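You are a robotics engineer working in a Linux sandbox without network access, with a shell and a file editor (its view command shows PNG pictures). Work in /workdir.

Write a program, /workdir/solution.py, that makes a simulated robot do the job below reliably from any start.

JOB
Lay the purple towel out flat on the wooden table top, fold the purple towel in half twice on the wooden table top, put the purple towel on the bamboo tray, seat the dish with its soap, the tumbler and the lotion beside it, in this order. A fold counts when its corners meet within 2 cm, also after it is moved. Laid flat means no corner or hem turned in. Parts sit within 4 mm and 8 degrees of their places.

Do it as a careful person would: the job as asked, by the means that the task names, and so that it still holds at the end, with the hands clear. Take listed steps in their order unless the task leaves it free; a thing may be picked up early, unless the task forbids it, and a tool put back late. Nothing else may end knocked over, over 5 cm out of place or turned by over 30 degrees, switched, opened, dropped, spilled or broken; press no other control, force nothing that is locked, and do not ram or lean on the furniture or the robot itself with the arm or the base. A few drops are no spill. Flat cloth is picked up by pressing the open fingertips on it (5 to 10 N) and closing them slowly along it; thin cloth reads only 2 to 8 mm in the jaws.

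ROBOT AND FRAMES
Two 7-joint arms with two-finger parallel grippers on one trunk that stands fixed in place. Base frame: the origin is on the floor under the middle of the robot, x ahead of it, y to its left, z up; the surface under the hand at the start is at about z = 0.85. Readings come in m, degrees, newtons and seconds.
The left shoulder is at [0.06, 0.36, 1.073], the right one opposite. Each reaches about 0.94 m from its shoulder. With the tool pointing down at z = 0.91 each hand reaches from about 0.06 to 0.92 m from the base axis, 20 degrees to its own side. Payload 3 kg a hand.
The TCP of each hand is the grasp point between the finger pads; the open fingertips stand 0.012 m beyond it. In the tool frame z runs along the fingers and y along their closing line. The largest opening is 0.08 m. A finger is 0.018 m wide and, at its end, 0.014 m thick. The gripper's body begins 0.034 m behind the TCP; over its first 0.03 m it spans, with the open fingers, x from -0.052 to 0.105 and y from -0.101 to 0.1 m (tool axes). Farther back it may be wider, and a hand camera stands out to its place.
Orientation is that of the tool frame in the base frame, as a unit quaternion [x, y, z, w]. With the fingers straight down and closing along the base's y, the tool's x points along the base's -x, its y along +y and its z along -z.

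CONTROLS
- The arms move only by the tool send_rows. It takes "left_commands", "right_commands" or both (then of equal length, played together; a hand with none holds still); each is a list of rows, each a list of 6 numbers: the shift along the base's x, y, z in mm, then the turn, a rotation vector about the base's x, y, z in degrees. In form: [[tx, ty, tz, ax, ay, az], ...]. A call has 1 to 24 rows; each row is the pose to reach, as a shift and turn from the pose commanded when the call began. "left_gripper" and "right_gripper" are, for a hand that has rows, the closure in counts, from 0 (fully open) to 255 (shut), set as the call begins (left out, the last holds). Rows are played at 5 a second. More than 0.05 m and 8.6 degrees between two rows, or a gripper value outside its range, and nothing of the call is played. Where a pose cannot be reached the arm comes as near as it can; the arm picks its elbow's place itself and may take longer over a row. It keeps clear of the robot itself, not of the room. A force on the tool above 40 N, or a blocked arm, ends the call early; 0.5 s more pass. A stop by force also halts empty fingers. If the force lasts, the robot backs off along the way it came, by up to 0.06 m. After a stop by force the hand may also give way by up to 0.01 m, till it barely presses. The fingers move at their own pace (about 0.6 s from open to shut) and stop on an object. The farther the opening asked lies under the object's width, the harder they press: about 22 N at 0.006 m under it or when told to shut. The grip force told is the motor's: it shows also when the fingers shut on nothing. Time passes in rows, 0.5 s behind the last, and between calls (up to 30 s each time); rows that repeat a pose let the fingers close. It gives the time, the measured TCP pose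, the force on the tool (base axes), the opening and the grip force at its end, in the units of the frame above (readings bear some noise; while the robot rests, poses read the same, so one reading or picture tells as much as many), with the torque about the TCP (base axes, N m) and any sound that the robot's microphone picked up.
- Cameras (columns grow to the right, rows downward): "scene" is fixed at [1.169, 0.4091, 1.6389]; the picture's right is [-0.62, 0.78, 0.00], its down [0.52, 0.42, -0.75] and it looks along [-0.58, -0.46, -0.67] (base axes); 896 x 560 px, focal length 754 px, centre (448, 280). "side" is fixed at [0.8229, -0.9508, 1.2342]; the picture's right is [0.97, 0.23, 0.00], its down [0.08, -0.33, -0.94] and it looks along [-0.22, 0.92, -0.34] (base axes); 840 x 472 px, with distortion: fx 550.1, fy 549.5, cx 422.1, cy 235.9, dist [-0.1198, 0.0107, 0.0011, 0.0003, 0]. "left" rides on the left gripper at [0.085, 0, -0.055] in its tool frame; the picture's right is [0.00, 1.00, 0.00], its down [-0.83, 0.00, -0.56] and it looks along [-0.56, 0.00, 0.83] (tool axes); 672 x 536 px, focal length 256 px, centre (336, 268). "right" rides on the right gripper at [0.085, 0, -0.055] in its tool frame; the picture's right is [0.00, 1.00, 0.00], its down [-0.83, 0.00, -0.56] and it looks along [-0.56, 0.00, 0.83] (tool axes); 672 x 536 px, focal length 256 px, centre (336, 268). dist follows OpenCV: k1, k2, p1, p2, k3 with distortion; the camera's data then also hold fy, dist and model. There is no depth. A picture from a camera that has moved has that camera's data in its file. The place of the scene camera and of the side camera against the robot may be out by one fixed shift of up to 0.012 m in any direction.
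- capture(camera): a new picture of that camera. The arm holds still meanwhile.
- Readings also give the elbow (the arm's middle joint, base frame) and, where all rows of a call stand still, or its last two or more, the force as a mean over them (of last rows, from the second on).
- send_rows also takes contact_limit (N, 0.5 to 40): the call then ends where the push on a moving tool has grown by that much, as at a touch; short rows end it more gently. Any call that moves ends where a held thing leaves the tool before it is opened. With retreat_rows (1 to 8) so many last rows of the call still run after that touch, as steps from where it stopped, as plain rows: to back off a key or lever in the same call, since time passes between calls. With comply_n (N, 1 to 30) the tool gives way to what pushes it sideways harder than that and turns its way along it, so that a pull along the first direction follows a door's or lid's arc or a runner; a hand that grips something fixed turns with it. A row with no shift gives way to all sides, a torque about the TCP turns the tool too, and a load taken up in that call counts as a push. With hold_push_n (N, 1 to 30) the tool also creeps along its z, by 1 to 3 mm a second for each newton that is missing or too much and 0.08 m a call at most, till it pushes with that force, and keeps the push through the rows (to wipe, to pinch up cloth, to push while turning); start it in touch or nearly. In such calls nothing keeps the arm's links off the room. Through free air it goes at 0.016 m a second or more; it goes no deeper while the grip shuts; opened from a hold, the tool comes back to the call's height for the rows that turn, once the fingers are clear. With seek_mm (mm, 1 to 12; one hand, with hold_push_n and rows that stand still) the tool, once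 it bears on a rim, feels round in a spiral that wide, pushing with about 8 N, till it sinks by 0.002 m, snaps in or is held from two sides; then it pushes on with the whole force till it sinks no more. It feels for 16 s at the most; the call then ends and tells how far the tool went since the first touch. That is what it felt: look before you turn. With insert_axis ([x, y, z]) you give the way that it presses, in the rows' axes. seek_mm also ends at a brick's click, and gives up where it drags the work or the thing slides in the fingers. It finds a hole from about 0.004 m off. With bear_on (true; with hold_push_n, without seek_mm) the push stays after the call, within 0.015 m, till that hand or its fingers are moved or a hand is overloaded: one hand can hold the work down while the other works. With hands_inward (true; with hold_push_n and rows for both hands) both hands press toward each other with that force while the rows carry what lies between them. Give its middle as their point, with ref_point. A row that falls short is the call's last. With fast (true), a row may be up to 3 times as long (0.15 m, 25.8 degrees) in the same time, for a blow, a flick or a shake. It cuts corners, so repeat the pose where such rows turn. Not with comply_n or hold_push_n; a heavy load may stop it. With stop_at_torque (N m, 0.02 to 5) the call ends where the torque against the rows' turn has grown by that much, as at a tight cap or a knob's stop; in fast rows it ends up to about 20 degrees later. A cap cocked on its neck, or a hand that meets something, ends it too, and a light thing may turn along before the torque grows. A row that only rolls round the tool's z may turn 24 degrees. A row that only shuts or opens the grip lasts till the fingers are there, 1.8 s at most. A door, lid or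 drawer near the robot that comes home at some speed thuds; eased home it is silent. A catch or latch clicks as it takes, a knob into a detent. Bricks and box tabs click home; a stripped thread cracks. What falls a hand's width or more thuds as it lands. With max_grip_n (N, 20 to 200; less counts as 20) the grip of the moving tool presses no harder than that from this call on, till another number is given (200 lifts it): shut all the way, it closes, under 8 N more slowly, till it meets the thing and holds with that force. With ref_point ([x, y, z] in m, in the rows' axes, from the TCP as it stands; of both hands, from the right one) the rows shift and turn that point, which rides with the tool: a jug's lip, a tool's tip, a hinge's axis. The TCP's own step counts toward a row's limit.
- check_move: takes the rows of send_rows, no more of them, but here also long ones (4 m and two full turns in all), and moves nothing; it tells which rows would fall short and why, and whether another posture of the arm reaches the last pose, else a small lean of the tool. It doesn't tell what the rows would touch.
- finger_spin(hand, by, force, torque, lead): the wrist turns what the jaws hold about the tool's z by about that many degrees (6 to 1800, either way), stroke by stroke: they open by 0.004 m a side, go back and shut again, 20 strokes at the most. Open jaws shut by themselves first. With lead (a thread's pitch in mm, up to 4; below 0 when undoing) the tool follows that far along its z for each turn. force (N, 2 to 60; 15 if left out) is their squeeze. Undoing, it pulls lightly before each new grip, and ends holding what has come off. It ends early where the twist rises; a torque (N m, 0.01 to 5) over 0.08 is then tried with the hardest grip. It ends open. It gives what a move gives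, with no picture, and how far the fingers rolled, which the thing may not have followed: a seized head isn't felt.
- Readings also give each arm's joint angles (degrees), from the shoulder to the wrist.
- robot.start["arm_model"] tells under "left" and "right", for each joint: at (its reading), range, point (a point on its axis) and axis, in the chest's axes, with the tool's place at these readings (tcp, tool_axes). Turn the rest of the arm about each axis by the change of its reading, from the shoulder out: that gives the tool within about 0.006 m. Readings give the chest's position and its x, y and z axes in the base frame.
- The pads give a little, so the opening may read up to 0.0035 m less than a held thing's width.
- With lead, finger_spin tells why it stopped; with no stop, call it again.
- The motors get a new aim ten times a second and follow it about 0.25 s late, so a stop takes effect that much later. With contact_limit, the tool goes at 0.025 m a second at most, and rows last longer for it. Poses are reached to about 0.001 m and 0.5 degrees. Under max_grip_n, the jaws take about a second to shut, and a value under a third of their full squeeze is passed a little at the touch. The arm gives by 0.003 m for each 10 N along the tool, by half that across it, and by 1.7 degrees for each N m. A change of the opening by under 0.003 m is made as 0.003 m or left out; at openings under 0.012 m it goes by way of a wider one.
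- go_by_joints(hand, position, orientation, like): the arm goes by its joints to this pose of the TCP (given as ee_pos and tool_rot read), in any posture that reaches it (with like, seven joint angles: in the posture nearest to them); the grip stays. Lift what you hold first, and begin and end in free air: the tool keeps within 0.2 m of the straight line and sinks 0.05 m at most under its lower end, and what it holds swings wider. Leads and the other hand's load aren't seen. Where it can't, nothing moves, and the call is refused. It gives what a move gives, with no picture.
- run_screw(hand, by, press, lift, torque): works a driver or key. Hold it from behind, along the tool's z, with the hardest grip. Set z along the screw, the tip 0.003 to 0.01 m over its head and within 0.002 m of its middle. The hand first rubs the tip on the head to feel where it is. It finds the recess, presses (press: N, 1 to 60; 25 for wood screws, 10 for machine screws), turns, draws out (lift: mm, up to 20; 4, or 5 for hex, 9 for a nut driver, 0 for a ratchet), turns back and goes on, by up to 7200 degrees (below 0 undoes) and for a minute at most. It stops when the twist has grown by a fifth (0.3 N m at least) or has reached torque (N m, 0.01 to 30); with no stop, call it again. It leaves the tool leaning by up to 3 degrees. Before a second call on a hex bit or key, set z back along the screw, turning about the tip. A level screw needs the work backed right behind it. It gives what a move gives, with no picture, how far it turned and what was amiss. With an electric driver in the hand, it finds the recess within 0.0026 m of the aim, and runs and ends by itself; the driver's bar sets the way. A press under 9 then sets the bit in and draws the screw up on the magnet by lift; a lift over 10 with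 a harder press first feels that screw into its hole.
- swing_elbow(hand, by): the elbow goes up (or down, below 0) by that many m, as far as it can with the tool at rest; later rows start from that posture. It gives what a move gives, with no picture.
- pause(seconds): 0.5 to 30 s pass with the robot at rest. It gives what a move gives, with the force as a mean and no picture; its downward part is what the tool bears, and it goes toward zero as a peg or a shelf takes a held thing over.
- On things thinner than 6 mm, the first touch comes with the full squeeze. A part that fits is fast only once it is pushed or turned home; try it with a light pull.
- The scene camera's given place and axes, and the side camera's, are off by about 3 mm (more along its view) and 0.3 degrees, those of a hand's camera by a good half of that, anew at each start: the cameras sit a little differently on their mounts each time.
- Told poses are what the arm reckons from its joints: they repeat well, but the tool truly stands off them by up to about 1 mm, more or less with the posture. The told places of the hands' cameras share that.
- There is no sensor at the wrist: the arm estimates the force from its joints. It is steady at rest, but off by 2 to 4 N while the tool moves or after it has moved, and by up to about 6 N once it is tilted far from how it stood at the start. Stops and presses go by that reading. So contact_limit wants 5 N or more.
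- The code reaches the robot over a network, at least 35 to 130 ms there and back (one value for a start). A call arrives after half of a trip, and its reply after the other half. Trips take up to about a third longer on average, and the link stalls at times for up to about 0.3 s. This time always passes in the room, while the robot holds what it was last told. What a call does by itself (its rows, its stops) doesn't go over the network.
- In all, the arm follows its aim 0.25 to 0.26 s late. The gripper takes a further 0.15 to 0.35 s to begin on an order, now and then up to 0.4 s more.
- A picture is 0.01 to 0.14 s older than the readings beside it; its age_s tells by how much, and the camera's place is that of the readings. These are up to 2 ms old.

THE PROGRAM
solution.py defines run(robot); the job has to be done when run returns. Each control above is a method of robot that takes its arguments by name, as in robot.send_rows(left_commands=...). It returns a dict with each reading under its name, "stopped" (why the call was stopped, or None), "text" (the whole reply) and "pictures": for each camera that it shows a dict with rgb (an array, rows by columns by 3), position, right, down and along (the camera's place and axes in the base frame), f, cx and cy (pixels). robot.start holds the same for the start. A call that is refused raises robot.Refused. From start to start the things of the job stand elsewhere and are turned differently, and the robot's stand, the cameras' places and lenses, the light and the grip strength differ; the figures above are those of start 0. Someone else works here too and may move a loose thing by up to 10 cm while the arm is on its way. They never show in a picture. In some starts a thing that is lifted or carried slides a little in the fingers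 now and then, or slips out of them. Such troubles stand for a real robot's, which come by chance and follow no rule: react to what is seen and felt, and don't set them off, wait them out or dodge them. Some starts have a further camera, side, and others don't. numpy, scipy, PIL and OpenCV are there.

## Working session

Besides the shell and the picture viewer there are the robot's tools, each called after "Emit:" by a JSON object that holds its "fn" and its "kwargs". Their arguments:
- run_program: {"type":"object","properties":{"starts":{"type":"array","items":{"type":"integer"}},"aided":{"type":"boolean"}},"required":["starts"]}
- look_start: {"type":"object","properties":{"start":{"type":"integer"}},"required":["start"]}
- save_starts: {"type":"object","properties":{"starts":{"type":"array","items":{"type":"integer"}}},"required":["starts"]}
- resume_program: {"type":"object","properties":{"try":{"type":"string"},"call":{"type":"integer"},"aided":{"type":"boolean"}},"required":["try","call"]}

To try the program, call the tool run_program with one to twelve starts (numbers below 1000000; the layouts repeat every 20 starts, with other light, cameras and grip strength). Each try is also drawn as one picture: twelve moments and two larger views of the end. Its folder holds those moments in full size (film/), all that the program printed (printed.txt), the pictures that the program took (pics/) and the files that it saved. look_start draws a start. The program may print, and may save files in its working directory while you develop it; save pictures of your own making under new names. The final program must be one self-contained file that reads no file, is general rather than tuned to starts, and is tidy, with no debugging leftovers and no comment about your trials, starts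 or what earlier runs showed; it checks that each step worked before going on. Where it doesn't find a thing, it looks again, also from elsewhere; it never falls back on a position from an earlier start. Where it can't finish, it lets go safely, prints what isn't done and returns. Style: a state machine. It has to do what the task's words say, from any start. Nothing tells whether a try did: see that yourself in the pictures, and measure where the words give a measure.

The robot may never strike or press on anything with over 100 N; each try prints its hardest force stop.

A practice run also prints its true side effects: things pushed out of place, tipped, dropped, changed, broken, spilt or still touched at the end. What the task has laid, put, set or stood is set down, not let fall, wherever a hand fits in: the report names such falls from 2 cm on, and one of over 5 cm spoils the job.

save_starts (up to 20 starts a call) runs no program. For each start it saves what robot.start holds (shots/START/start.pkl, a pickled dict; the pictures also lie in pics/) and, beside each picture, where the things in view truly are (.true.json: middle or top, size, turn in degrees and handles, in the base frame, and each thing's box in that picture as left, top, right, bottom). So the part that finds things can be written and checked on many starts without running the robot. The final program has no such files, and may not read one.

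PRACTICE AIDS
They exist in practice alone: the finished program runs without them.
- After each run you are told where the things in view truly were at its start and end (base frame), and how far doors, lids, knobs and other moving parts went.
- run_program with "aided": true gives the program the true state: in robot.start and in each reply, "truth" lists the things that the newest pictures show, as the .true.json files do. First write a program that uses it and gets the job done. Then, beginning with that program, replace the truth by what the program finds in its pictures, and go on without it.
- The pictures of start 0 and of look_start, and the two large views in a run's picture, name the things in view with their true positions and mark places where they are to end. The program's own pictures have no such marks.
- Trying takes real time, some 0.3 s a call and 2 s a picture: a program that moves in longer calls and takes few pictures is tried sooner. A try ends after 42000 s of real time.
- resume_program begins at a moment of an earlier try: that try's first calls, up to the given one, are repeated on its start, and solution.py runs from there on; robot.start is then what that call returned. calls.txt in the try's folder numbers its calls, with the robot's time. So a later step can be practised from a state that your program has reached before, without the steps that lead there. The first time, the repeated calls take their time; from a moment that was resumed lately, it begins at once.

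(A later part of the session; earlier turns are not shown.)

```bash
cd /workdir && sed -n 400,764p src/f_job.py
```

```text
        views = self.see_from_both_sides(0.18, self.lane, 1)
        towel = self.towel
        self.depth = dict.fromkeys(BOTH, TOWEL_LENGTH - 0.003)
        if not towel.lies_open:
            raise StepFailed("the towel did not open")
        if towel.corners[:, 0].min() < self.edge:
            self.draw_to(-0.035, 1)
            return self.check_flat
        full_size = towel.area > 0.91 * TOWEL_AREA and towel.measures(TOWEL_LENGTH, TOWEL_WIDTH, 0.025)
        if full_size and not towel.stands_up(views, LAYER):
            self.done("lay the towel flat")
            return self.fold_once
        self.depth = {hand: towel.hem(FAR)[hand][0] - towel.hem(NEAR)[hand][0] for hand in BOTH}
        return self.turn_over if self.smoothed else self.smooth_towel

    def smooth_towel(self):
        """Drawing the towel back pulls out rucks at its far corners."""
        self.draw_to(-0.008, 1)
        self.smoothed = True
        return self.check_flat

    def turn_over(self):
        """Lays the towel out anew, held by its near hem."""
        self.take_near_hem(1, 0.16)
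        self.lay_out()
        self.let_hem_down(BOTH, AHEAD)
        self.smoothed = False
        return self.check_flat

    def fold_once(self):
        self.fold_over(TOWEL_LENGTH, 1)
        if not self.towel.measures(TOWEL_LENGTH / 2, TOWEL_WIDTH, 0.02):
            raise StepFailed("the first fold is not even")
        self.done("fold it once")
        return self.turn_strip

    def turn_strip(self):
        """Turns the strip so that one of its ends stands out over the table's edge."""
        edge, y = self.edge, self.near_lane
        start = {LEFT: Pose(self.towel.centre, 2 * LAYER, bearing(self.towel.ahead))}
        self.arms.move({**at_height(start, 0.085), RIGHT: Pose(vec(edge + 0.11, self.lane - 0.33), 0.18, 90)})
        self.hover(start, FULL_OPENING, 2 * LAYER)
        pivot, end = vec(edge + 0.195, y + 0.07), vec(edge + TOWEL_WIDTH / 2 - OVERHANG[2] - 0.002, y)
        way = [Pose(pivot, 0, -25), Pose(pivot, 0, -65), Pose(end + [0.04, 0], 0, -92), Pose(end, 0, -92)]
        self.slide(start, [{LEFT: pose} for pose in way], FULL_OPENING)
        self.see_from_both_sides(0.12, y, 2)
        if not self.towel.measures(TOWEL_WIDTH, TOWEL_LENGTH / 2, 0.035):
            raise StepFailed("the strip did not turn")
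        return self.fold_twice

    def fold_twice(self):
        self.fold_over(TOWEL_WIDTH, 2)
        if not self.towel.measures(TOWEL_WIDTH / 2, TOWEL_LENGTH / 2, 0.025):
            raise StepFailed("the second fold is not even")
        self.done("fold it twice")
        return self.draw_packet

    def draw_packet(self):
        """Turns and slides the packet till the open end with its corners stands out over the table's edge."""
        edge, y, towel = self.edge, self.near_lane, self.towel
        pivot, end = vec(edge + 0.135, y + 0.03), vec(edge + max(towel.size) / 2 - OVERHANG[4], y + 0.01)
        turn = [Pose(pivot, 0, 60), Pose(pivot, 0, -2)] if towel.size[0] < towel.size[1] else []
        start = {RIGHT: Pose(towel.centre, 4 * LAYER, bearing(towel.ahead) + 90 * bool(turn))}
        self.arms.move({LEFT: Pose(vec(edge + 0.16, y + 0.28), 0.17, -90), **at_height(start, 0.1)})
        self.hover(start, FULL_OPENING, 3 * LAYER)
        self.slide(start, [{RIGHT: pose} for pose in (*turn, Pose(end, 0, -2))], FULL_OPENING)
        self.see_towel({RIGHT: Pose(vec(edge + 0.04, y), 0.15, 45)}, 3 * LAYER)
        arrived = all(abs(out - OVERHANG[4]) < 0.012 for out in self.overhang(4).values())
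        return self.carry_towel if arrived and self.towel.size[0] > self.towel.size[1] else self.draw_packet

    def over_bay(self, ahead, height, lean=0, beside=0.0):
        """The right hand over the bay, with its jaws closing along the tray's x."""
        xy = self.tray.of([*(Tray.BAY + [ahead, beside]), 0])[:2]
        return Pose(xy, height, self.tray.yaw + 90, lean * heading(self.tray.yaw))

    def carry_towel(self):
        """Takes all layers near the corners and draws the packet into the bay over the far wall, which combs it."""
        arms, edge = self.arms, self.edge

        def stations(path):
            return [reachable({RIGHT: self.over_bay(*step, beside=-0.009)}) for step in path]

        x, y = np.mean(list(self.towel.hem(NEAR).values()), axis=0) - [0, 0.015]
        self.scoop({RIGHT: vec(x, y)}, NO_TOE, 4)
        arms.move({RIGHT: Pose(vec(edge + 0.03, y), 0.08, 90, 35 * AHEAD)},
                  {RIGHT: Pose(vec(edge + 0.11, y), 0.21, 90, 20 * AHEAD)}, step=0.02)
        arms.move(stations(INTO_BAY)[0], step=0.03)
        self.check_held([RIGHT])
        self.find_tray(self.look(RIGHT))
        arms.move(*stations(INTO_BAY[1:]), step=0.015)
        arms.stay([RIGHT], jaws=0.06)
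        arms.move(*stations(OUT_OF_BAY), step=0.02)
        return self.check_bay

    def check_bay(self):
        view, = self.see_towel({RIGHT: self.over_bay(0, 0.17)}, 4 * LAYER)
        self.find_tray(view)
        if np.any(abs(np.sort(self.towel.size) - [TOWEL_WIDTH / 2, TOWEL_LENGTH / 2]) > 0.05):
            print("the folds have come apart")
            self.todo = STEPS[1:]
            return None
        local = self.tray.turn.inv().apply(lift(self.towel.border, 0) - self.tray.origin)[:, :2] - Tray.BAY
        off_centre = np.linalg.norm(local.min(axis=0) + local.max(axis=0)) / 2
        if np.all(abs(local) < Tray.BAY_SIZE / 2 + 0.01) and off_centre < 0.02:
            self.done("put it on the tray")
            return self.find_item
        return self.centre_packet

    def centre_packet(self):
        start = reachable({RIGHT: Pose(self.towel.centre, Tray.FLOOR + 4 * LAYER, self.tray.yaw + 90)})
        self.hover(start, FULL_OPENING, 4 * LAYER)
        self.slide(start, [{RIGHT: self.over_bay(0, 0)}], FULL_OPENING)
        return self.check_bay

    # ------------------------------------------------------------ handling the goods

    @property
    def item(self):
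        """The one that is next to be seated."""
        return GOODS[-len(self.todo)]

    def seat_of(self, item):
        if item is SOAP:
            dish = self.places.get(DISH)
            xy = dish.xy if dish and self.is_seated(DISH, dish) else self.seat_of(DISH).xy
            return Place.upright(xy, Tray.FLOOR + RIB_HEIGHT, self.tray.yaw)
        spot = {DISH: Tray.DISH_SEAT, TUMBLER: Tray.TUMBLER_SEAT, LOTION: Tray.LOTION_SEAT}[item]
        return Place.upright(self.tray.of([*spot, 0])[:2], Tray.FLOOR, self.tray.yaw)

    def is_seated(self, item, place, leniency=1):
        seat = self.seat_of(item)
        turn = 0 if item.is_round else abs(wrap(place.yaw - seat.yaw, 180))
        return max(np.linalg.norm(place.origin - seat.origin) / 0.0035, turn / 6) < leniency

    def blocks(self, but=()):
        others = [Block.around(item, place) for item, place in self.places.items() if item not in but]
        return tray_blocks(self.tray) + others

    def go_over(self, pose, height, **options):
        """Takes the right hand there without going below that height; by the joints if one comes to its end."""
        arms, goal = self.arms, reachable({RIGHT: pose})
        over = [at_height({RIGHT: end}, height) for end in (arms.pose[RIGHT], pose) if end.height < height - 0.005]
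        if arms.try_move(*over, goal, **options):
            return
        if arms.reply["stopped"]:
            raise StepFailed(arms.reply["stopped"])
        arms.try_move(at_height({RIGHT: arms.pose[RIGHT]}, 0.22))
        arms.untwist(RIGHT, within_reach(RIGHT, pose.at(0.22)))
        arms.move(goal, **options)

    def take(self, grasp):
        """Grips the item and notes its place in the tool's axes."""
        arms, item = self.arms, grasp.item
        place = self.places[item]
        pose = grasp.pose(place, grasp.pick_yaw)
        over = max(place.height + item.size[2] + 0.03, pose.height + 0.045)
        self.go_over(pose.at(over), 0.12, jaws=grasp.width + 0.02)
        view = self.look(RIGHT)
        place = follow(item, place, view)
        if not place:
            raise StepFailed(f"the {item.name} is no longer there")
        place = standing_place(item, place, [view, self.overview])
        pose = grasp.pose(place, grasp.pick_yaw)
        arms.move(at_height({RIGHT: pose}, place.height + item.size[2] + 0.02), jaws=grasp.width + grasp.gap)
        arms.try_move({RIGHT: pose}, step=0.02, contact_limit=8)
        if arms.pose[RIGHT].height > pose.height + 0.003:
            self.failed_grasps.append(grasp)
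            raise StepFailed(f"the hand met something over the {item.name}")
        arms.stay([RIGHT], 2, jaws=0)
        if abs(arms.opening(RIGHT) - grasp.width + 0.001) > 0.004:
            arms.stay([RIGHT], jaws=max(grasp.width + grasp.gap, arms.opening(RIGHT) + 0.004))
            self.failed_grasps.append(grasp)
            raise StepFailed(f"the jaws did not close on the {item.name}")
        del self.places[item]
        self.grasp = grasp
        self.note_held(Place.upright(place.xy, place.height, arms.pose[RIGHT].yaw) if item.is_round else place)

    def note_held(self, place):
        """The jaws centre what they hold, so only its place along the pads is taken from the picture."""
        pose = self.arms.pose[RIGHT]
        inward = pose.rotation.inv()
        self.held = Place(inward.apply(place.origin - pose.point) * [1, 0, 1], inward * place.turn)

    def check_grasp(self):
        """The item may have slid down till the jaws hold a narrower part of it; the hand then rises by as much."""
        arms, old = self.arms, self.grasp
        fitting = [grasp for grasp in grasps_of(old.item) if grasp.turn == old.turn
                   and grasp.above_foot >= old.above_foot and abs(arms.opening(RIGHT) - grasp.width) < 0.006]
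        if not fitting:
            raise StepFailed(f"the {old.item.name} slipped out")
        self.grasp = replace(old, above_foot=fitting[0].above_foot, width=fitting[0].width)
        slid = self.grasp.above_foot - old.above_foot
        if slid:
            self.held = self.held.nudged(vec(0, 0, -slid, 0, 0, 0))
            arms.move(arms.raised([RIGHT], slid))

    def holding(self):
        pose = self.arms.pose[RIGHT]
        return Place(in_hand(pose, self.held.origin), pose.rotation * self.held.turn)

    def pose_for(self, place, near_yaw):
        """The tool's pose that brings what it holds to this place."""
        turn = place.turn * self.held.turn.inv()
        return Pose.measured(place.origin - turn.apply(self.held.origin), turn.as_quat(), near_yaw)

    def carry_to(self, pose):
        """Carries the held item there, as low as the things on the way allow."""
        load = np.vstack([hand_points(self.grasp.width), self.held.of(np.vstack(self.grasp.item.parts))])
        height = passing_height(self.arms.pose[RIGHT].moved(up=0.02), pose, load, self.blocks())
        self.go_over(pose, height, step=0.03)

    def lower_to(self, goal):
        """Lowers the held item till it stands; True if it got all the way down."""
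        self.arms.try_move({RIGHT: goal.moved(up=-0.004)}, step=0.004, contact_limit=5)
        return self.is_down(goal)

    def is_down(self, goal):
        return self.arms.pose[RIGHT].height < goal.height + 0.0018

    def release(self):
        arms = self.arms
        arms.stay([RIGHT], jaws=self.grasp.width + NARROW_GAP)
        arms.move(arms.raised([RIGHT], 0.03), at_height({RIGHT: arms.pose[RIGHT]}, 0.125), step=0.03)

    # ------------------------------------------------------------ the goods

    def find_item(self):
        """Looks over both trays, and from other places too if the next item isn't seen standing."""
        item, y = self.item, self.tray.xy[1]
        grid = Grid(vec(self.edge - 0.04, y - 0.35), vec(self.edge + 0.42, y + 0.36), 0.003)
        for shape in (item, TOPPLED.get(item)):
            self.places.pop(shape, None)
        seated = [place.xy for other, place in self.places.items()
                  if item is not SOAP and other in GOODS[:GOODS.index(item)]]
        views = []
        for x, beside, height in ((0.13, -0.06, 0.22), (0.09, -0.16, 0.28), (0.09, 0.14, 0.28), (0.22, 0.0, 0.26)):
            self.go_over(Pose(vec(self.edge + x, y + beside), height), 0.13, jaws=FULL_OPENING)
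            self.overview = self.look(RIGHT)
            views.append(self.overview)
            self.find_tray(self.overview)
            for other in GOODS[GOODS.index(item):]:
                place = locate(other, self.overview, grid, seated)[1]
                if place:
                    self.places[other] = place
            if item in self.places:
                return self.check_seat if self.is_seated(item, self.places[item]) else self.take_item
        if item in TOPPLED:
            sightings = [locate(TOPPLED[item], view, grid, seated) for view in views]
            for _, rough in sorted(sightings, key=lambda sighting: -sighting[0]):
                if rough and self.see_toppled(TOPPLED[item], rough, seated):
                    return self.stand_up
        raise StepFailed(f"the {item.name} is not to be seen")

    def see_toppled(self, item, rough, taken):
        """Looks closely from off one end; True if the item lies there."""
        yaw = wrap(rough.yaw, 180, 45)
        self.go_over(Pose(rough.xy - 0.03 * heading(yaw), 0.13, yaw), 0.13)
        self.overview = self.look(RIGHT)
        score, place = locate(item, self.overview, Grid(rough.xy - 0.05, rough.xy + 0.05, 0.002), taken)
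        if place and item is TOPPLED[TUMBLER]:
            place = with_ends_told(place, self.overview)
        if score < 0.35 or not place:
            return False
        self.places[item] = place
        return True

    def stand_up(self):
        """A toppled item is first laid on the bare table. There it is taken aslant and swung upright."""
        arms, item = self.arms, TOPPLED[self.item]
        place, spot = self.places[item], Place.upright((self.edge + 0.13, self.tray.xy[1] + 0.25), 0, 130)
        if np.linalg.norm(place.xy - spot.xy) > 0.03 or abs(wrap(place.yaw - spot.yaw)) > 20:
            self.take(plan_grasp(item, place, spot, self.blocks([item]), self.failed_grasps))
            goal = self.pose_for(spot, 40)
            self.carry_to(goal.moved(up=0.015))
            self.lower_to(goal)
            self.release()
            return self.find_item
        self.take(replace(grasps_of(item)[0], pitch=20, pick_yaw=spot.yaw, gap=WIDE_GAP))
        upright = spot.turn * Rotation.from_euler("y", 90, degrees=True)
        goal = self.pose_for(Place(spot.origin - upright.apply([TOPPLED_GRIP, 0, item.size[2] / 2]), upright), spot.yaw)
        arms.move(arms.raised([RIGHT], 0.06), {RIGHT: goal.moved(up=0.03)}, {RIGHT: goal.moved(up=0.012)}, step=0.03)
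        self.lower_to(goal)
        arms.stay([RIGHT], 2, jaws=self.grasp.width + 0.02)
        back = goal.moved(0.05 * heading(spot.yaw), 0.02)
        arms.move({RIGHT: back}, reachable({RIGHT: Pose(back.xy, 0.16, spot.yaw)}), step=0.03)
        return self.find_item

    def take_item(self):
        item = self.item
        blocks = self.blocks((item, DISH) if item is SOAP else (item,))
        self.take(plan_grasp(item, self.places[item], self.seat_of(item), blocks, self.failed_grasps))
        return self.put_item

    def put_item(self):
        """Looks at the seat and at the item in the jaws, and lowers it; if it lands on the rim, again."""
        arms, item = self.arms, self.item
        rim = {DISH: 0.006, SOAP: 0.009, TUMBLER: 0.008, LOTION: 0.014}[item]
        self.carry_to(self.grasp.pose(self.seat_of(item), self.grasp.seat_yaw).moved(up=rim + 0.008))
        for attempt in range(4):
            self.check_grasp()
            view = self.look(RIGHT)
            self.tray = fit(TRAY, self.tray, [view], on_level(0.003, 0.01), (4, 3, 2))[0]
            seen, met = held_place(item, view, self.holding(), 0.002 if attempt else 0.0004)
            if met > 0.44 and (np.linalg.norm(seen.origin - self.holding().origin) > 0.003 or attempt):
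                self.note_held(seen)
            seat, yaw = self.seat_of(item), self.holding().yaw
            yaw = yaw if item.is_round else wrap(seat.yaw, 180, yaw)
            goal = self.pose_for(Place.upright(seat.xy, seat.height, yaw), arms.pose[RIGHT].yaw)
            arms.move({RIGHT: goal.moved(up=rim + 0.003)}, dwell=1)
            if not self.lower_to(goal) and item in (DISH, TUMBLER) and attempt:
                arms.stay([RIGHT], 3, hold_push_n=8, seek_mm=4, insert_axis=[0, 0, -1])
            if self.is_down(goal):
                break
            arms.move({RIGHT: goal.moved(up=rim + 0.008)})
        else:
            self.lower_to(goal)
        self.release()
        self.rubbed_in = False
        return self.check_seat

    def rub_dish_in(self):
        """Moves the dish round its seat under the fingertips, so that a side that rests on the rim drops in."""
        yaw, seat = self.arms.pose[RIGHT].yaw, self.seat_of(DISH)
        over_ribs = Tray.FLOOR + RIB_HEIGHT + 0.007
        start, end = (self.grasp.pose(place, yaw).at(over_ribs) for place in (self.places[DISH], seat))
        self.go_over(start.at(0.07), 0.1, jaws=0, dwell=3)
        way = [end, *(end.moved(0.0028 * heading(angle)) for angle in range(-30, 391, 30)), end, end]
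        self.slide({RIGHT: start}, [{RIGHT: pose} for pose in way], 0)
        self.rubbed_in = True
        return self.check_seat

    def check_seat(self):
        item, yaw = self.item, self.arms.pose[RIGHT].yaw
        self.go_over(Pose(self.seat_of(item).xy + 0.04 * heading(yaw), 0.135, yaw), 0.12, jaws=FULL_OPENING)
        view = self.look(RIGHT)
        self.find_tray(view)
        place, met, _ = fit(item, self.seat_of(item), [view], item.slack(0.004, 0.1, 0.0005), (4, 3, 2))
        if met < 0.45:
            raise StepFailed(f"the {item.name} is not in its place")
        self.places[item] = place
        if item is DISH and not self.rubbed_in and self.is_seated(item, place, 3):
            return self.rub_dish_in
        if not self.is_seated(item, place):
            print(f"the {item.name} does not sit right")
            self.overview = view
            return self.take_item
        self.done("seat the " + item.name)
        return self.find_item if self.todo else self.review

    def review(self):
        """A last look: what was put in place must still be there."""
        self.go_over(Pose(self.tray.xy - [0.03, 0.03], 0.2), 0.13)
        view = self.look(RIGHT)
        self.find_tray(view)
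        for item in (SOAP, TUMBLER, LOTION):
            seat = self.seat_of(item)
            if item.likeness(view, seat.origin[None], seat.yaw)[0] < 0.1:
                self.todo = STEPS[STEPS.index("seat the " + item.name):]
                return self.find_item
        return None


def run(robot):
    job = Job(robot)
    job.run(job.survey)
```

```bash
cd /workdir && cat src/e_plan.py; grep -v '^PIC' runs/046_start212/log.txt | cut -c1-260 | head -80
```

```text
# ---------------------------------------------------------------- room for the hand

@dataclass(frozen=True)
class Block:
    """An upright box or cylinder that reaches from the table up to its top."""
    place: Place
    size: np.ndarray
    top: float
    is_round: bool = False

    @staticmethod
    def around(item, place):
        return Block(Place.upright(place.xy, 0, place.yaw), item.size[:2], place.height + item.size[2], item.is_round)

    def distance(self, points):
        local = abs(self.place.turn.inv().apply(points - self.place.origin)[:, :2])
        if self.is_round:
            beside = np.linalg.norm(local, axis=1) - self.size[0] / 2
        else:
            beside = (local - self.size / 2).max(axis=1)
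        return np.maximum(beside, points[:, 2] - TABLE_Z - self.top).min()


def tray_blocks(tray):
    """The walls, the divider and the folded towel."""
    x, y = (Tray.SIZE - Tray.WALL) / 2
    across, along = vec(Tray.SIZE[0], Tray.WALL), vec(Tray.WALL, Tray.SIZE[1])
    parts = [((0, y), across, Tray.HEIGHT), ((0, -y), across, Tray.HEIGHT), ((0, Tray.DIVIDER_Y), across, Tray.HEIGHT),
             ((x, 0), along, Tray.HEIGHT), ((-x, 0), along, Tray.HEIGHT), (Tray.BAY, Tray.BAY_SIZE - 0.03, 0.045)]
    return [Block(Place.upright(tray.of([*centre, 0])[:2], 0, tray.yaw), size, top) for centre, size, top in parts]


def hand_points(opening):
    """Points on the underside of the hand, in the tool's axes."""
    body = [box((-0.028, 0, 0.028), np.linspace(-0.102, 0.102, 21), (-0.034, -0.06)),
            box((-0.052, -0.04), (-0.018, 0, 0.018), (-0.038, -0.06)),
            box(np.linspace(0.04, 0.106, 7), (-0.016, 0, 0.016), (-0.037,))]
    fingers = [box((-0.009, 0, 0.009), side * (opening / 2 + thick * vec(0, 0.5, 1)), (z,)) for side in (-1, 1)
               for thick, z in ((0.014, FINGERTIP), (0.014, -0.005), (0.021, -0.012), (0.027, -0.018))]
    return np.vstack(body + fingers)


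def room(points, blocks):
    return min(block.distance(points) for block in blocks)


def in_hand(pose, points):
    return pose.point + pose.rotation.apply(points)


@dataclass(frozen=True)
class Grasp:
    """How the right hand takes an item and how it is turned at the seat."""
    item: Item
    above_foot: float
    width: float
    turn: float = 0.0
    pitch: float = 0.0
    pick_yaw: float = 0.0
    seat_yaw: float = 0.0
    gap: float = 0.0

    def yaws(self, place):
        if self.item.is_round:
            return range(-60, 151, 30)
        first = wrap(place.yaw + self.turn, 180, -15)
        return [yaw for yaw in (first, first + 180) if yaw < 160]

    def pose(self, place, near_yaw):
        yaw = near_yaw if self.item.is_round else wrap(place.yaw + self.turn, 180, near_yaw)
        dip = 0.007 * abs(math.sin(math.radians(self.pitch)))
        return Pose(place.xy, place.height + self.above_foot + dip, yaw, self.pitch * heading(yaw))


GRASPS = (Grasp(DISH, 0.02, 0.056),
          Grasp(SOAP, 0.025, 0.044), Grasp(SOAP, 0.025, 0.068, turn=90),
          Grasp(TUMBLER, 0.064, 0.056),
          Grasp(LOTION, 0.049, 0.03), Grasp(LOTION, 0.057, 0.03), Grasp(LOTION, 0.0765, 0.018),
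          Grasp(TOPPLED[TUMBLER], 0.036, 0.053), Grasp(TOPPLED[LOTION], 0.018, 0.03))
WIDE_GAP, NARROW_GAP = 0.015, 0.008


def grasps_of(item):
    return [grasp for grasp in GRASPS if grasp.item is item]


def plan_grasp(item, place, seat, blocks, avoid):
    """The grasp that leaves most room at both ends with little turning and leaning."""
    def merit(grasp, at, yaw, gap):
        pose = grasp.pose(at, yaw)
        clear = room(in_hand(pose, hand_points(grasp.width + gap)), blocks)
        short = 300 * max(0.0, -spare_reach(RIGHT, pose.moved(up=0.04)))
        hidden = room(lift([at.xy - 0.055 * heading(yaw)], 0.065), blocks) < 0.008
        return 1000 * min(clear, 0.005) + 100 * min(clear, 0.02) - short - 2 * hidden

    best = (-np.inf, None)
    for (rank, grasp), pitch in itertools.product(enumerate(grasps_of(item)), (0, -10, 10, -20, 20, -30, 30)):
        grasp = replace(grasp, pitch=pitch)
        picks = {(yaw, gap): merit(grasp, place, yaw, gap) - 1.5 * (gap == NARROW_GAP)
                 for yaw in grasp.yaws(place) for gap in (WIDE_GAP, NARROW_GAP)}
        puts = {yaw: merit(grasp, seat, yaw, NARROW_GAP) for yaw in grasp.yaws(seat)}
        for ((pick_yaw, gap), pick), (seat_yaw, put) in itertools.product(picks.items(), puts.items()):
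            effort = abs(pitch) / 15 + abs(pick_yaw - seat_yaw) / 90 + abs(seat_yaw - 60) / 200 + 3 * rank
            tried = any(other.item is item and abs(other.pick_yaw - pick_yaw) < 15 and other.pitch == pitch
                        for other in avoid)
            score = pick + put - effort - 20 * tried
            if score > best[0]:
                best = (score, replace(grasp, pick_yaw=pick_yaw, seat_yaw=seat_yaw, gap=gap))
    return best[1]


def passing_height(start, end, points, blocks):
    """The lowest height at which these points of the tool pass over everything on the way."""
    height = max(start.height, end.height)
    way = [start.toward(end, share) for share in np.linspace(0, 1, 25)]
    while height < 0.25 and any(room(in_hand(within_reach(RIGHT, pose.at(height)), points), blocks) < 0.015
                                for pose in way):
        height += 0.01
    return height
S find_item ok t266-284 dish [-68.0, -108.0, 15.0] y-90 | soap [-69.0, -109.0, 27.0] y-90 | tumbler [-283.0, -40.0, 28.0] y-115 | lotion [-212.0, -145.0, 44.0] y-93 J [-65, 40, 75, 101, -41, 72, -70] [29, -6, -8, 140, -1, 46, 47]
   grasp toppled tumbler h 0.036 p 0 157>130 gap 0.015
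   !! t297  ['right hand out of reach, approached as far as the arm can: row 16 (row 16: joint 7 at its end (1 is at the shoulder); short by 0.0 m and 6.0 degrees)']
   take 68.5 F 0.1
S stand_up FAIL t284-297 dish [-68.0, -108.0, 15.0] y-90 | soap [-69.0, -109.0, 27.0] y-90 | tumbler [-283.0, -40.0, 28.0] y-115 | lotion [-212.0, -145.0, 44.0] y-93 J [-65, 40, 75, 101, -41, 72, -70] [-65, 88, 98, 131, -83, 95, -209]
  P stand_up: a pose was out of reach
S find_item ok t305-322 dish [-68.0, -108.0, 15.0] y-90 | soap [-69.0, -109.0, 27.0] y-90 | tumbler [-283.0, -40.0, 28.0] y-115 | lotion [-212.0, -145.0, 44.0] y-93 J [-65, 40, 74, 101, -41, 72, -70] [17, -6, 5, 140, 1, 46, 46]
   grasp toppled tumbler h 0.036 p 0 156>130 gap 0.015
   !! t335  ['right hand out of reach, approached as far as the arm can: row 16 (row 16: joint 7 at its end (1 is at the shoulder); short by 0.0 m and 6.0 degrees)']
   take 68.5 F 0.1
S stand_up FAIL t322-335 dish [-68.0, -108.0, 15.0] y-90 | soap [-69.0, -109.0, 27.0] y-90 | tumbler [-283.0, -40.0, 28.0] y-115 | lotion [-212.0, -145.0, 44.0] y-93 J [-65, 40, 74, 101, -41, 71, -70] [-64, 87, 98, 131, -83, 94, -209]
  P stand_up: a pose was out of reach
S find_item ok t342-356 dish [-68.0, -108.0, 15.0] y-90 | soap [-69.0, -109.0, 27.0] y-90 | tumbler [-283.0, -40.0, 28.0] y-115 | lotion [-212.0, -145.0, 44.0] y-93 J [-65, 41, 75, 101, -42, 72, -69] [16, -6, 5, 141, 1, 45, 46]
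   grasp toppled tumbler h 0.036 p 0 156>130 gap 0.015
   !! t369  ['right hand out of reach, approached as far as the arm can: row 16 (row 16: joint 7 at its end (1 is at the shoulder); short by 0.0 m and 6.0 degrees)']
   take 68.5 F 0.0
S stand_up FAIL t356-369 dish [-68.0, -108.0, 15.0] y-90 | soap [-69.0, -109.0, 27.0] y-90 | tumbler [-283.0, -40.0, 28.0] y-115 | lotion [-212.0, -145.0, 44.0] y-93 J [-65, 41, 75, 101, -42, 72, -69] [-64, 88, 98, 131, -83, 95, -209]
  P stand_up: a pose was out of reach
S find_item ok t378-394 dish [-68.0, -108.0, 15.0] y-90 | soap [-69.0, -109.0, 27.0] y-90 | tumbler [-283.0, -40.0, 28.0] y-115 | lotion [-212.0, -145.0, 44.0] y-93 J [-65, 40, 75, 101, -41, 72, -70] [16, -6, 4, 141, 1, 45, 45]
  P Not done: seat the tumbler, seat the lotion
```

```bash
cd /workdir && ls runs/046_start212; grep -n '' runs/046_start212/calls.txt | sed -n 190,235p | cut -c1-300; cat dev/wrap.py | head -120
```

```text
calls.txt
film
film.png
log.txt
pics
printed.txt
solution.py
190:190 258.5 s send_rows
191:191 260.4 s send_rows
192:192 262.3 s send_rows
193:193 263.9 s send_rows
194:194 265.0 s send_rows
195:195 266.4 s send_rows
196:196 268.5 s send_rows
197:197 269.6 s pause
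198:198 269.6 s capture
199:199 271.7 s send_rows
200:200 272.7 s pause
201:201 272.8 s capture
202:202 275.6 s send_rows
203:203 276.6 s pause
204:204 276.7 s capture
205:205 279.1 s send_rows
206:206 280.2 s pause
207:207 280.2 s capture
208:208 282.6 s send_rows
209:209 283.6 s pause
210:210 283.7 s capture
211:211 289.2 s send_rows
212:212 290.2 s pause
213:213 290.3 s capture
214:214 296.9 s send_rows
215:215 298.1 s send_rows
216:216 299.2 s send_rows
217:217 304.7 s go_by_joints
218:218 306.4 s send_rows
219:219 307.4 s pause
220:220 307.5 s capture
221:221 309.5 s send_rows
222:222 310.5 s pause
223:223 310.6 s capture
224:224 313.5 s send_rows
225:225 314.5 s pause
226:226 314.6 s capture
227:227 316.2 s send_rows
228:228 317.3 s pause
229:229 317.3 s capture
230:230 320.5 s send_rows
231:231 321.5 s pause
232:232 321.6 s capture
233:233 327.2 s send_rows
234:234 328.3 s pause
235:235 328.3 s capture


# ---------------------------------------------------------------- dev wrapper
import traceback, time as _time
def print(*a): log('  P', *a)
Place.tilt = property(lambda self: math.degrees(math.acos(min(1.0, self.turn.apply([0, 0, 1])[2]))))
_N = [0]; _TAG = ['start']
_look = Job.look
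def _pic(self, hand):
    self.arms.come_to_rest(); r = self.robot.capture(camera=hand); _N[0] += 1
    a = self.arms.reply
    log('PIC', _N[0], _TAG[0], hand, 'open', '%.4f' % self.arms.opening(hand), json.dumps(dict(tcp=list(map(float, a[hand + '_ee_pos'])), q=list(map(float, a[hand + '_tool_rot'])), mount=list(map(float, self.mount[hand])), truth=r.get('truth', []))))
    self.last_truth = r
    for t in r.get('truth', []): self.seen[t['name']] = t
    v = View(r['pictures'][hand], self.arms.pose[hand], self.arms.opening(hand), self.mount[hand], self.wood[hand]); self.wood[hand] = v.wood
    return v
Job.look = _pic
Job.seen = {}
def towel_line(job):
    t = job.seen.get('purple towel')
    if not t or 'own_corners' not in t: return ''
    c = np.array(t['own_corners']); d = lambda i, j: np.linalg.norm(c[i] - c[j])
    return 'c0 %s rel %s d01 %.0f d32 %.0f max %.0f' % (mm(c[0] - [job.edge or 0, 0, TABLE_Z]), [mm(c[k] - c[0]) for k in (1, 2, 3)], 1000 * d(0, 1), 1000 * d(3, 2), 1000 * max(d(i, j) for i in range(4) for j in range(4))) + ' xy %.0f' % (1000 * max(np.linalg.norm((c[i] - c[j])[:2]) for i in range(4) for j in range(4))) + ' top %.0f open %.2f' % (1000 * t['top_z'] - 850, t['lies_open']) + (' sides %s' % mm(job.towel.sides) if job.towel else '')
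def goods_line(job):
    out = []
    for it, n in ((DISH, 'ribbed soap dish'), (SOAP, 'guest soap'), (TUMBLER, 'teal tumbler'), (LOTION, 'guest lotion bottle')):
        t, tr = job.seen.get(n), job.seen.get('bamboo guest tray')
        if t and tr: out.append('%s %s y%.0f' % (it.name, m1(np.array(t['centre']) - [*tr['centre'][:2], TABLE_Z]), t['yaw']))
    return ' | '.join(out)
def _state(name):
    f = getattr(Job, name)
    def g(self):
        _TAG[0] = name; t0 = self.arms.reply['time']; ok = False
        try:
            r = f(self); ok = True
            return r
        finally:
            log('S', name, 'ok' if ok else 'FAIL', 't%.0f-%.0f' % (t0, self.arms.reply['time']), goods_line(self) if name in GOODS_STATES else towel_line(self), 'J', *[np.round(self.arms.reply[h + '_joint angles']).astype(int).tolist() for h in BOTH])
    g.__name__ = name
    setattr(Job, name, g)
GOODS_STATES = ('find_item', 'stand_up', 'take_item', 'put_item', 'check_seat', 'review', 'rub_dish_in')
for _n in ('survey', 'bring_towel', 'spread_towel', 'fold_once', 'turn_strip', 'fold_twice', 'draw_packet', 'carry_towel', 'size_up', 'check_flat', 'smooth_towel', 'turn_over', 'check_bay', 'centre_packet') + GOODS_STATES: _state(_n)
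_pinch = Job.pinch
def _lp(self, grips, jaws, force, *a, **k):
    r = _pinch(self, grips, jaws, force, *a, **k); log('   pinch', jaws, [m1(self.arms.opening(h)) for h in grips]); return r
Job.pinch = _lp
def _after(name, f):
    g = getattr(Job, name)
    def h(self, *a, **k):
        try: return g(self, *a, **k)
        finally: log('   ' + name, f(self))
    setattr(Job, name, h)
_ops = lambda j: [m1(j.arms.opening(h)) for h in BOTH]
_after('pinch_top_layer', _ops)
_after('scoop', lambda j: '%s hem %s %s J %s' % (_ops(j), [mm(list(j.overhang(n).values())) for n in (1, 2)], towel_line(j), [np.round(j.arms.reply[h + '_joint angles']).astype(int).tolist() for h in BOTH]))
_after('draw_to', lambda j: mm(list(j.overhang(2).values())))
_after('take', lambda j: '%s F %s' % (m1(j.arms.opening(RIGHT)), j.arms.reply['right_grasp_force']))
_pg = plan_grasp
def plan_grasp(*a):
    g = _pg(*a); log('   grasp', g.item.name, 'h', g.above_foot, 'p', g.pitch, '%.0f>%.0f' % (g.pick_yaw, g.seat_yaw), 'gap', g.gap); return g
_hp = held_place
def held_place(item, view, expected, *a):
    p, met = _hp(item, view, expected, *a); log('   held', item.name, 'met %.2f' % met, 'off', m1(p.origin - expected.origin), 'tilt %.1f' % p.tilt); return p, met
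_lt = Job.lower_to
def _llt(self, goal):
    r = _lt(self, goal); log('   lower', m1(self.arms.pose[RIGHT].point - goal.point), r); return r
Job.lower_to = _llt
def run(robot):
    job = Job(robot); log('start', start_id(robot))
    try: job.run(job.survey)
    except Exception: log(traceback.format_exc())
    log('cpu %.0f' % _time.process_time())
```

```bash
cd /workdir && cat src/c_models.py
```

```text
# ---------------------------------------------------------------- rigid things

@dataclass(frozen=True)
class Place:
    """Where a rigid thing is: the middle of its foot and its turn."""
    origin: np.ndarray
    turn: Rotation

    @staticmethod
    def upright(xy, height, yaw=0.0):
        return Place(lift(xy, height), Rotation.from_euler("z", yaw, degrees=True))

    @property
    def xy(self):
        return self.origin[:2]

    @property
    def height(self):
        return self.origin[2] - TABLE_Z

    @property
    def yaw(self):
        return bearing(self.turn.apply([1, 0, 0]))

    def of(self, points):
        return self.origin + np.asarray(points) @ self.turn.as_matrix().T

    def nudged(self, by):
        return Place(self.of(by[:3]), self.turn * Rotation.from_rotvec(by[3:]))


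def circle(radius, z, centre=(0.0, 0.0)):
    return np.array([[*(centre + radius * heading(angle)), z] for angle in range(0, 360, 10)])


def rectangle(size, z, centre=(0.0, 0.0)):
    return np.array([[*(centre + vec(*size) * corner / 2), z] for corner in ((1, 1), (-1, 1), (-1, -1), (1, -1))])


def rounded(length, width, radius, z):
    return np.array([[*(vec(x * (length / 2 - radius), y * (width / 2 - radius)) + radius * heading(start + a)), z]
                     for x, y, start in ((1, 1, 0), (-1, 1, 90), (-1, -1, 180), (1, -1, 270))
                     for a in (0, 30, 60, 90)])


def along_loop(corners, spacing, measure=None):
    """Evenly spaced points on a closed polygon, each with the number of its side."""
    measure = corners if measure is None else measure
    lengths = np.linalg.norm(np.roll(measure, -1, 0) - measure, axis=1)
    ends = np.cumsum(lengths)
    run = np.arange(spacing / 2, ends[-1], spacing)
    side = np.searchsorted(ends, run)
    share = 1 - (ends[side] - run) / lengths[side]
    return corners[side] + (np.roll(corners, -1, 0) - corners)[side] * share[:, None], side


def outward(tangents):
    return np.c_[tangents[:, 1], -tangents[:, 0]] / np.linalg.norm(tangents, axis=1, keepdims=True)


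PROFILE_STEP = 0.5


def falls(values):
    return values[:, :-2] - values[:, 2:]


def find_edges(shape, place, view, reach):
    """Outline points of a shape, their normals in the picture, the edge's pixel and its clearness."""
    points, normals = shape.outline(place, view)
    pixels = view.project(place.of(points))
    steps = np.arange(-reach - 1, reach + 1.01, PROFILE_STEP)
    across = pixels[:, None] + normals[:, None] * steps[None, :, None]
    contrast = shape.contrast(view, across, fine=reach < 4)
    steps = steps[1:-1]
    best = 1 + np.argmax((contrast * np.exp(-0.5 * (steps / reach) ** 2))[:, 1:-1], axis=1)
    before, peak, after = (contrast[np.arange(len(points)), best + k] for k in (-1, 0, 1))
    between = np.clip(0.5 * (before - after) / np.minimum(before - 2 * peak + after, -1e-9), -1, 1)
    offsets = steps[best] + PROFILE_STEP * between
    seen = sample(view.clear, across).min(axis=1) > 0.99
    clearness = np.clip(peak, 0, 1) * (peak >= 0.97 * np.maximum(before, after))
    return points[seen], normals[seen], (pixels + normals * offsets[:, None])[seen], clearness[seen]


def all_edges(shape, place, view, reach):
    found = [find_edges(kind, place, view, reach) for kind in (shape, *shape.details)]
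    return [np.concatenate(column) for column in zip(*found)]


def misses(place, view, edges):
    points, normals, pixels, _ = edges
    return np.sum((view.project(place.of(points)) - pixels) * normals, axis=1)


def fit(shape, guess, views, slack, reaches=(8, 5, 3, 2), mount_slack=()):
    """Moves a shape onto its edges in the views; slack is how freely it may shift and turn.

    With mount_slack the camera's seat on the hand is fitted as well.
    Gives the place, the share of the outline that met an edge, and the mount.
    """
    scale = vec(*slack, *mount_slack)
    state = np.zeros(len(scale))

    def placed(state):
        if len(mount_slack):
            for view in views:
                view.remount((state * scale)[6:])
        return guess.nudged((state * scale)[:6])

    def residuals(state):
        place = placed(state)
        parts = [np.sqrt(weight) * misses(place, view, found) for view, found, weight in zip(views, edges, weights)]
        return np.concatenate([*parts, state])

    for reach in reaches:
        edges = [all_edges(shape, placed(state), view, reach) for view in views]
        for tolerance in (reach, reach / 2.5, reach / 4):
            place = placed(state)
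            weights = [found[3] / (1 + (misses(place, view, found) / tolerance) ** 2) ** 2
                       for view, found in zip(views, edges)]
            now = residuals(state)
            slopes = np.array([(residuals(state + 1e-3 * k) - now) / 1e-3 for k in np.eye(len(state))]).T
            state = state - np.linalg.solve(slopes.T @ slopes, slopes.T @ now)
    place = placed(state)
    met = np.concatenate([(abs(misses(place, view, found)) < 1.3) & (found[3] > 0.2)
                          for view, found in zip(views, edges)])
    return place, met.sum() / max(len(met), 30), (state * scale)[6:]


def on_level(slide=0.02, turn=0.3, rise=1e-5):
    return slide, slide, rise, 1e-5, 1e-5, turn


class LitEdges:
    """The borders of narrow top faces, which are brighter than what lies beside them.

    Each loop runs with its face on the left and comes with the spacing of its points.
    """

    def __init__(self, *spaced_loops):
        points, tangents = [], []
        for spacing, loops in spaced_loops:
            for loop in loops:
                on_loop, side = along_loop(loop, spacing)
                points.append(on_loop)
                tangents.append((np.roll(loop, -1, 0) - loop)[side])
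        self.points, tangents = np.vstack(points), np.vstack(tangents)
        self.tangents = tangents / np.linalg.norm(tangents, axis=1, keepdims=True)

    def outline(self, place, view):
        ahead = view.project(place.of(self.points + 0.001 * self.tangents))
        return self.points, outward(view.project(place.of(self.points)) - ahead + 1e-9)

    def contrast(self, view, across, fine):
        green = sample(view.colour[..., 1], across)
        return falls(green) / (0.12 * green.max(axis=1, keepdims=True) + 5)


class Tray(LitEdges):
    """The bamboo tray, known by the tops of its walls. The seats lie on its -y side."""
    SIZE = vec(0.25, 0.33)
    WALL, HEIGHT, FLOOR = 0.006, 0.026, 0.006
    DIVIDER_Y = -0.055
    BAY, BAY_SIZE = vec(0.0, 0.0535), vec(0.238, 0.211)
    DISH_SEAT, TUMBLER_SEAT, LOTION_SEAT = vec(-0.068, -0.108), vec(0.019, -0.108), vec(0.088, -0.108)
    details = ()

    def __init__(self):
        inside = self.SIZE - 2 * self.WALL
        walls = [rectangle(self.SIZE, self.HEIGHT), rectangle(inside, self.HEIGHT)[::-1],
                 rectangle((inside[0], self.WALL), self.HEIGHT, (0, self.DIVIDER_Y))]
        seats = [rectangle((0.095, 0.067), 0.012, self.DISH_SEAT),
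                 rectangle((0.087, 0.059), 0.012, self.DISH_SEAT)[::-1],
                 circle(0.03, 0.014, self.TUMBLER_SEAT), circle(0.026, 0.014, self.TUMBLER_SEAT)[::-1],
                 circle(0.02, 0.02, self.LOTION_SEAT), circle(0.016, 0.02, self.LOTION_SEAT)[::-1]]
        super().__init__((0.008, walls), (0.004, seats))

    def contrast(self, view, across, fine):
        covered = np.maximum(sample(view.looks["purple"], across), sample(view.looks["teal"], across))
        return super().contrast(view, across, fine) * (covered.max(axis=1, keepdims=True) < 0.5)

    def search(self, view, grid):
        """The best match of thin bright lines to the walls, anywhere on the grid."""
        points = grid.points(self.HEIGHT)
        lines = cv2.morphologyEx(view.at("light", points), cv2.MORPH_TOPHAT, np.ones((7, 7), np.uint8))
        lines = (np.minimum(lines, 0.25) * view.at("wood", points) * view.sees(points)).astype(np.float32)
        middle = np.vstack([along_loop(rectangle(self.SIZE - self.WALL, 0), grid.cell)[0],
                            along_loop(rectangle((self.SIZE[0], 1e-4), 0, (0, self.DIVIDER_Y)), 2 * grid.cell)[0]])
        half = round(0.22 / grid.cell)
        best = (-1.0, None)
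        for yaw in range(-30, 31, 2):
            pattern = np.zeros((2 * half + 1,) * 2, np.float32)
            cells = np.round(Place.upright((0, 0), 0, yaw).of(middle)[:, :2] / grid.cell).astype(int) + half
            pattern[cells[:, 0], cells[:, 1]] = 1 / len(cells)
            pattern = cv2.GaussianBlur(pattern, (0, 0), 0.8) - cv2.GaussianBlur(pattern, (0, 0), 5)
            match = cv2.filter2D(lines, -1, pattern, borderType=cv2.BORDER_CONSTANT)
            if match.max() > best[0]:
                best = (match.max(), Place.upright(grid.xy(np.unravel_index(match.argmax(), match.shape)), 0, yaw))
        return best[1]


TRAY = Tray()


@dataclass(frozen=True, eq=False)
class Item:
    """One of the goods, long side along x: convex parts from the top down, and marks that show its materials."""
    name: str
    material: str
    parts: tuple
    marks: tuple
    period: int  # The turn after which it looks the same; 0 if it is round.
    details: tuple = ()

    @property
    def is_round(self):
        return self.period == 0

    @property
    def is_toppled(self):
        return self.period == 360

    @property
    def size(self):
        return np.ptp(np.vstack(self.parts), axis=0)

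    def slack(self, slide, turn, rise):
        """How freely a fit may move it. A toppled item may rest on a rim with one end."""
        return slide, slide, rise, 1e-5, 0.15 if self.is_toppled else 1e-5, 1e-5 if self.is_round else turn

    def outline(self, place, view):
        points, normals, covers = [], [], []
        for part in self.parts:
            pixels = view.project(place.of(part)).astype(np.float32)
            hull = cv2.convexHull(pixels, returnPoints=False)[:, 0]
            spacing = max(2.0, cv2.arcLength(pixels[hull], True) / 120)
            on_hull, side = along_loop(part[hull], spacing, pixels[hull])
            shown = [all(cv2.pointPolygonTest(cover, pixel.tolist(), True) < -2 for cover in covers)
                     for pixel in view.project(place.of(on_hull))]
            points.append(on_hull[shown])
            normals.append(outward((np.roll(pixels[hull], -1, 0) - pixels[hull])[side])[shown])
            covers.append(pixels[hull])
        return np.vstack(points), np.vstack(normals)

    def contrast(self, view, across, fine):
        like = sample(view.looks[self.material], across)
        change = np.linalg.norm([falls(sample(view.colour[..., k], across)) for k in range(3)], axis=0)
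        ends = ndimage.maximum_filter1d(np.maximum(falls(like), 0), 3, axis=1)
        return change / (change + 15) * (np.minimum(2.5 * ends, 1) + (0.4 if fine else 0.2))

    def likeness(self, view, origins, yaw):
        """For each foot point: how well the marks show there and the surroundings differ."""
        turn = Rotation.from_euler("z", yaw, degrees=True)
        shown = [view.at(material, origins[:, None] + turn.apply(points)).mean(axis=1)
                 for material, points in self.marks]
        material, rim = self.marks[0]
        away = outward(np.roll(rim, -1, 0) - np.roll(rim, 1, 0))
        around = rim + 0.008 * np.c_[away, np.zeros(len(rim))]
        spill = view.at(material, origins[:, None] + turn.apply(around)).mean(axis=1)
        return np.prod(shown, axis=0) * (1 - 0.7 * spill)

    def search(self, view, grid, height, taken):
        """Likely places on the grid, the best first."""
        shows = cv2.blur(view.at(self.marks[0][0], grid.points(height + self.size[2])), (5, 5)) > 0.3
        origins = grid.points(height)[shows & view.sees(grid.points(height + self.size[2]))]
        for xy in taken:
            origins = origins[np.linalg.norm(origins[:, :2] - xy, axis=1) > 0.042]
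        if not len(origins):
            return []
        yaws = list(range(0, self.period, 15)) or [0]
        scores = np.array([self.likeness(view, origins, yaw) for yaw in yaws])
        places = []
        while len(places) < 3 and scores.max() > 0.15:
            turn, spot = np.unravel_index(scores.argmax(), scores.shape)
            places.append(Place.upright(origins[spot, :2], height, yaws[turn]))
            scores[:, np.linalg.norm(origins - origins[spot], axis=1) < 0.02] = 0
        return places


def band(length, width, radius, z):
    return along_loop(rounded(length, width, radius, z), 0.008)[0]


def bevelled(length, width, radius, levels):
    return np.vstack([rounded(length - 2 * inset, width - 2 * inset, radius - inset, z) for inset, z in levels])


def turned(levels):
    return np.vstack([circle(radius, z) for radius, z in levels])


RIB_HEIGHT = 0.009
DISH = Item("dish", "teal",
            (bevelled(0.084, 0.056, 0.0012, ((0.001, 0), (0, 0.001), (0, 0.017), (0.001, 0.018))),),
            (("teal", band(0.08, 0.052, 0.002, 0.018)),), 180,
            (LitEdges((0.003, [rectangle((0.0765, 0.049), 0.018)[::-1]]),
                      (0.004, [rectangle((0.0035, 0.04), RIB_HEIGHT, (x, 0)) for x in (-0.02, 0, 0.02)])),))
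SOAP = Item("soap", "soap",
            (bevelled(0.068, 0.044, 0.008, ((0.007, 0), (0.002, 0.002), (0, 0.007), (0, 0.017), (0.002, 0.022),
                                            (0.007, 0.024))),),
            (("cream", band(0.061, 0.037, 0.006, 0.022)), ("cream", band(0.04, 0.016, 0.006, 0.024))), 180)
TUMBLER = Item("tumbler", "teal", (turned(((0.0245, 0), (0.028, 0.078))),),
               (("teal", circle(0.026, 0.078)), ("teal", circle(0.014, 0.03))), 0)
LOTION = Item("lotion", "lotion",
              (turned(((0.009, 0.063), (0.009, 0.077), (0.008, 0.078))),
               turned(((0.014, 0), (0.015, 0.002), (0.015, 0.058), (0.0095, 0.062)))),
              (("white", circle(0.0065, 0.078)), ("peach", circle(0.013, 0.058))), 0)
GOODS = (DISH, SOAP, TUMBLER, LOTION)
GOODS_FLOOR = 0.0055
TOPPLED_GRIP = 0.05
WIDE_REACHES = (16, 12, 8, 5, 3, 2)


def toppled(item, marks):
    """The item on its side, its foot toward x and the point where it is gripped over the origin."""
    parts = tuple(np.c_[TOPPLED_GRIP - part[:, 2], part[:, 1], part[:, 0] + item.size[0] / 2] for part in item.parts)
    return Item("toppled " + item.name, item.material, parts[::-1], marks, 360)


TOPPLED = {TUMBLER: toppled(TUMBLER, (("teal", band(0.07, 0.044, 0.004, 0.038) + [0.011, 0, 0]),)),
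           LOTION: toppled(LOTION, (("lotion", band(0.05, 0.024, 0.004, 0.018) + [0.02, 0, 0]),
                                    ("white", circle(0.004, 0.018, (-0.02, 0)))))}


def locate(item, view, grid, taken=()):
    """How sure it is, and where the item is in this view or None. Other things stand at the spots that are taken."""
    best = (0.3, None)
    reaches = WIDE_REACHES if item.is_toppled else WIDE_REACHES[2:]
    for guess in item.search(view, grid, GOODS_FLOOR, taken):
        place, met, _ = fit(item, guess, [view], item.slack(0.01, 0.2, 0.002), reaches)
        score = met * math.sqrt(item.likeness(view, place.origin[None], place.yaw)[0])
        if score > best[0]:
            best = (score, place)
    return best


def follow(item, rough, view):
    """The item's place in a close view; None if it is not about where it was."""
    for slide, reaches in ((0.005, (5, 3, 2)), (0.01, WIDE_REACHES)):
        place, met, _ = fit(item, rough, [view], item.slack(slide, 20 * slide, 0.002), reaches)
        if met > 0.8 or met > 0.5 and item.likeness(view, place.origin[None], place.yaw)[0] > 0.1:
            return place
    return None


def with_ends_told(place, view):
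    """The toppled tumbler's place, from a view off one end. Its outline is alike both ways, but its mouth is dark."""
    length, radius = TUMBLER.size[2], TUMBLER.size[0] / 2
    middle = vec(TOPPLED_GRIP - length / 2, 0, radius)
    near = np.sign(place.turn.inv().apply(view.position - place.of(middle))[0])
    end, top = (np.median(view.at("light", place.of(middle + points))) for points in
                (box([near * length / 2], (-0.008, 0, 0.008), (-0.008, 0, 0.008)),
                 box((-0.015, 0, 0.015), (-0.016, -0.008, 0.008, 0.016), [0.025])))
    if (end < top - 0.65) == (near < 0):
        return place
    return follow(TOPPLED[TUMBLER], place.nudged(vec(2 * middle[0], 0, 0, 0, 0, math.pi)), view)


def standing_place(item, rough, views):
    """The views tell height poorly, so an item at about the height of a tray's floor is taken to stand on it."""
    place = fit(item, rough, views, item.slack(0.003, 0.05, 0.002), (3, 2))[0]
    if item not in GOODS or abs(place.height - GOODS_FLOOR) > 0.0045:
        return place
    return fit(item, Place.upright(place.xy, GOODS_FLOOR, place.yaw), views, item.slack(0.003, 0.05, 0.0002), (3, 2))[0]


def held_place(item, view, expected, sideways):
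    """Where the held item really is. It may have slid down in the fingers, and about that far along the pads."""
    slack = (sideways, 0.0015, 0.004, 0.005, 12 * sideways, 0.01)
    best = (expected, 0.0)
    for down in (0, 0.005, 0.01):
        place, met, _ = fit(item, expected.nudged(vec(0, 0, -down, 0, 0, 0)), [view], slack)
        if met > best[1] + 0.03:
            best = (place, met)
    return best


def table_edge(view):
    """The x of the table's near edge: the first long step from the dull floor up to wood. None if not in view."""
    grid = Grid(view.position[:2] - [0.15, 0.3], view.position[:2] + [0.3, 0.3], 0.002)
    points = grid.points(0)
    glow = view.at("light", points) + 2 * view.at("warmth", points)
    step = ndimage.gaussian_filter1d(glow, 1.5, axis=0, order=1) * np.roll(view.at("wood", points), -3, axis=0)
    known = ndimage.minimum_filter1d(view.sees(points), 11, axis=0, mode="constant")
    rows = np.array([np.percentile(row[seen], 35) if seen.sum() > 80 else 0 for row, seen in zip(step, known)])
    if rows.max() < 0.04:
        return None
    first = np.argmax(rows > max(0.04, 0.4 * rows.max()))
    return float(grid.low[0] + grid.cell * (first + rows[first:first + 5].argmax()))
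```

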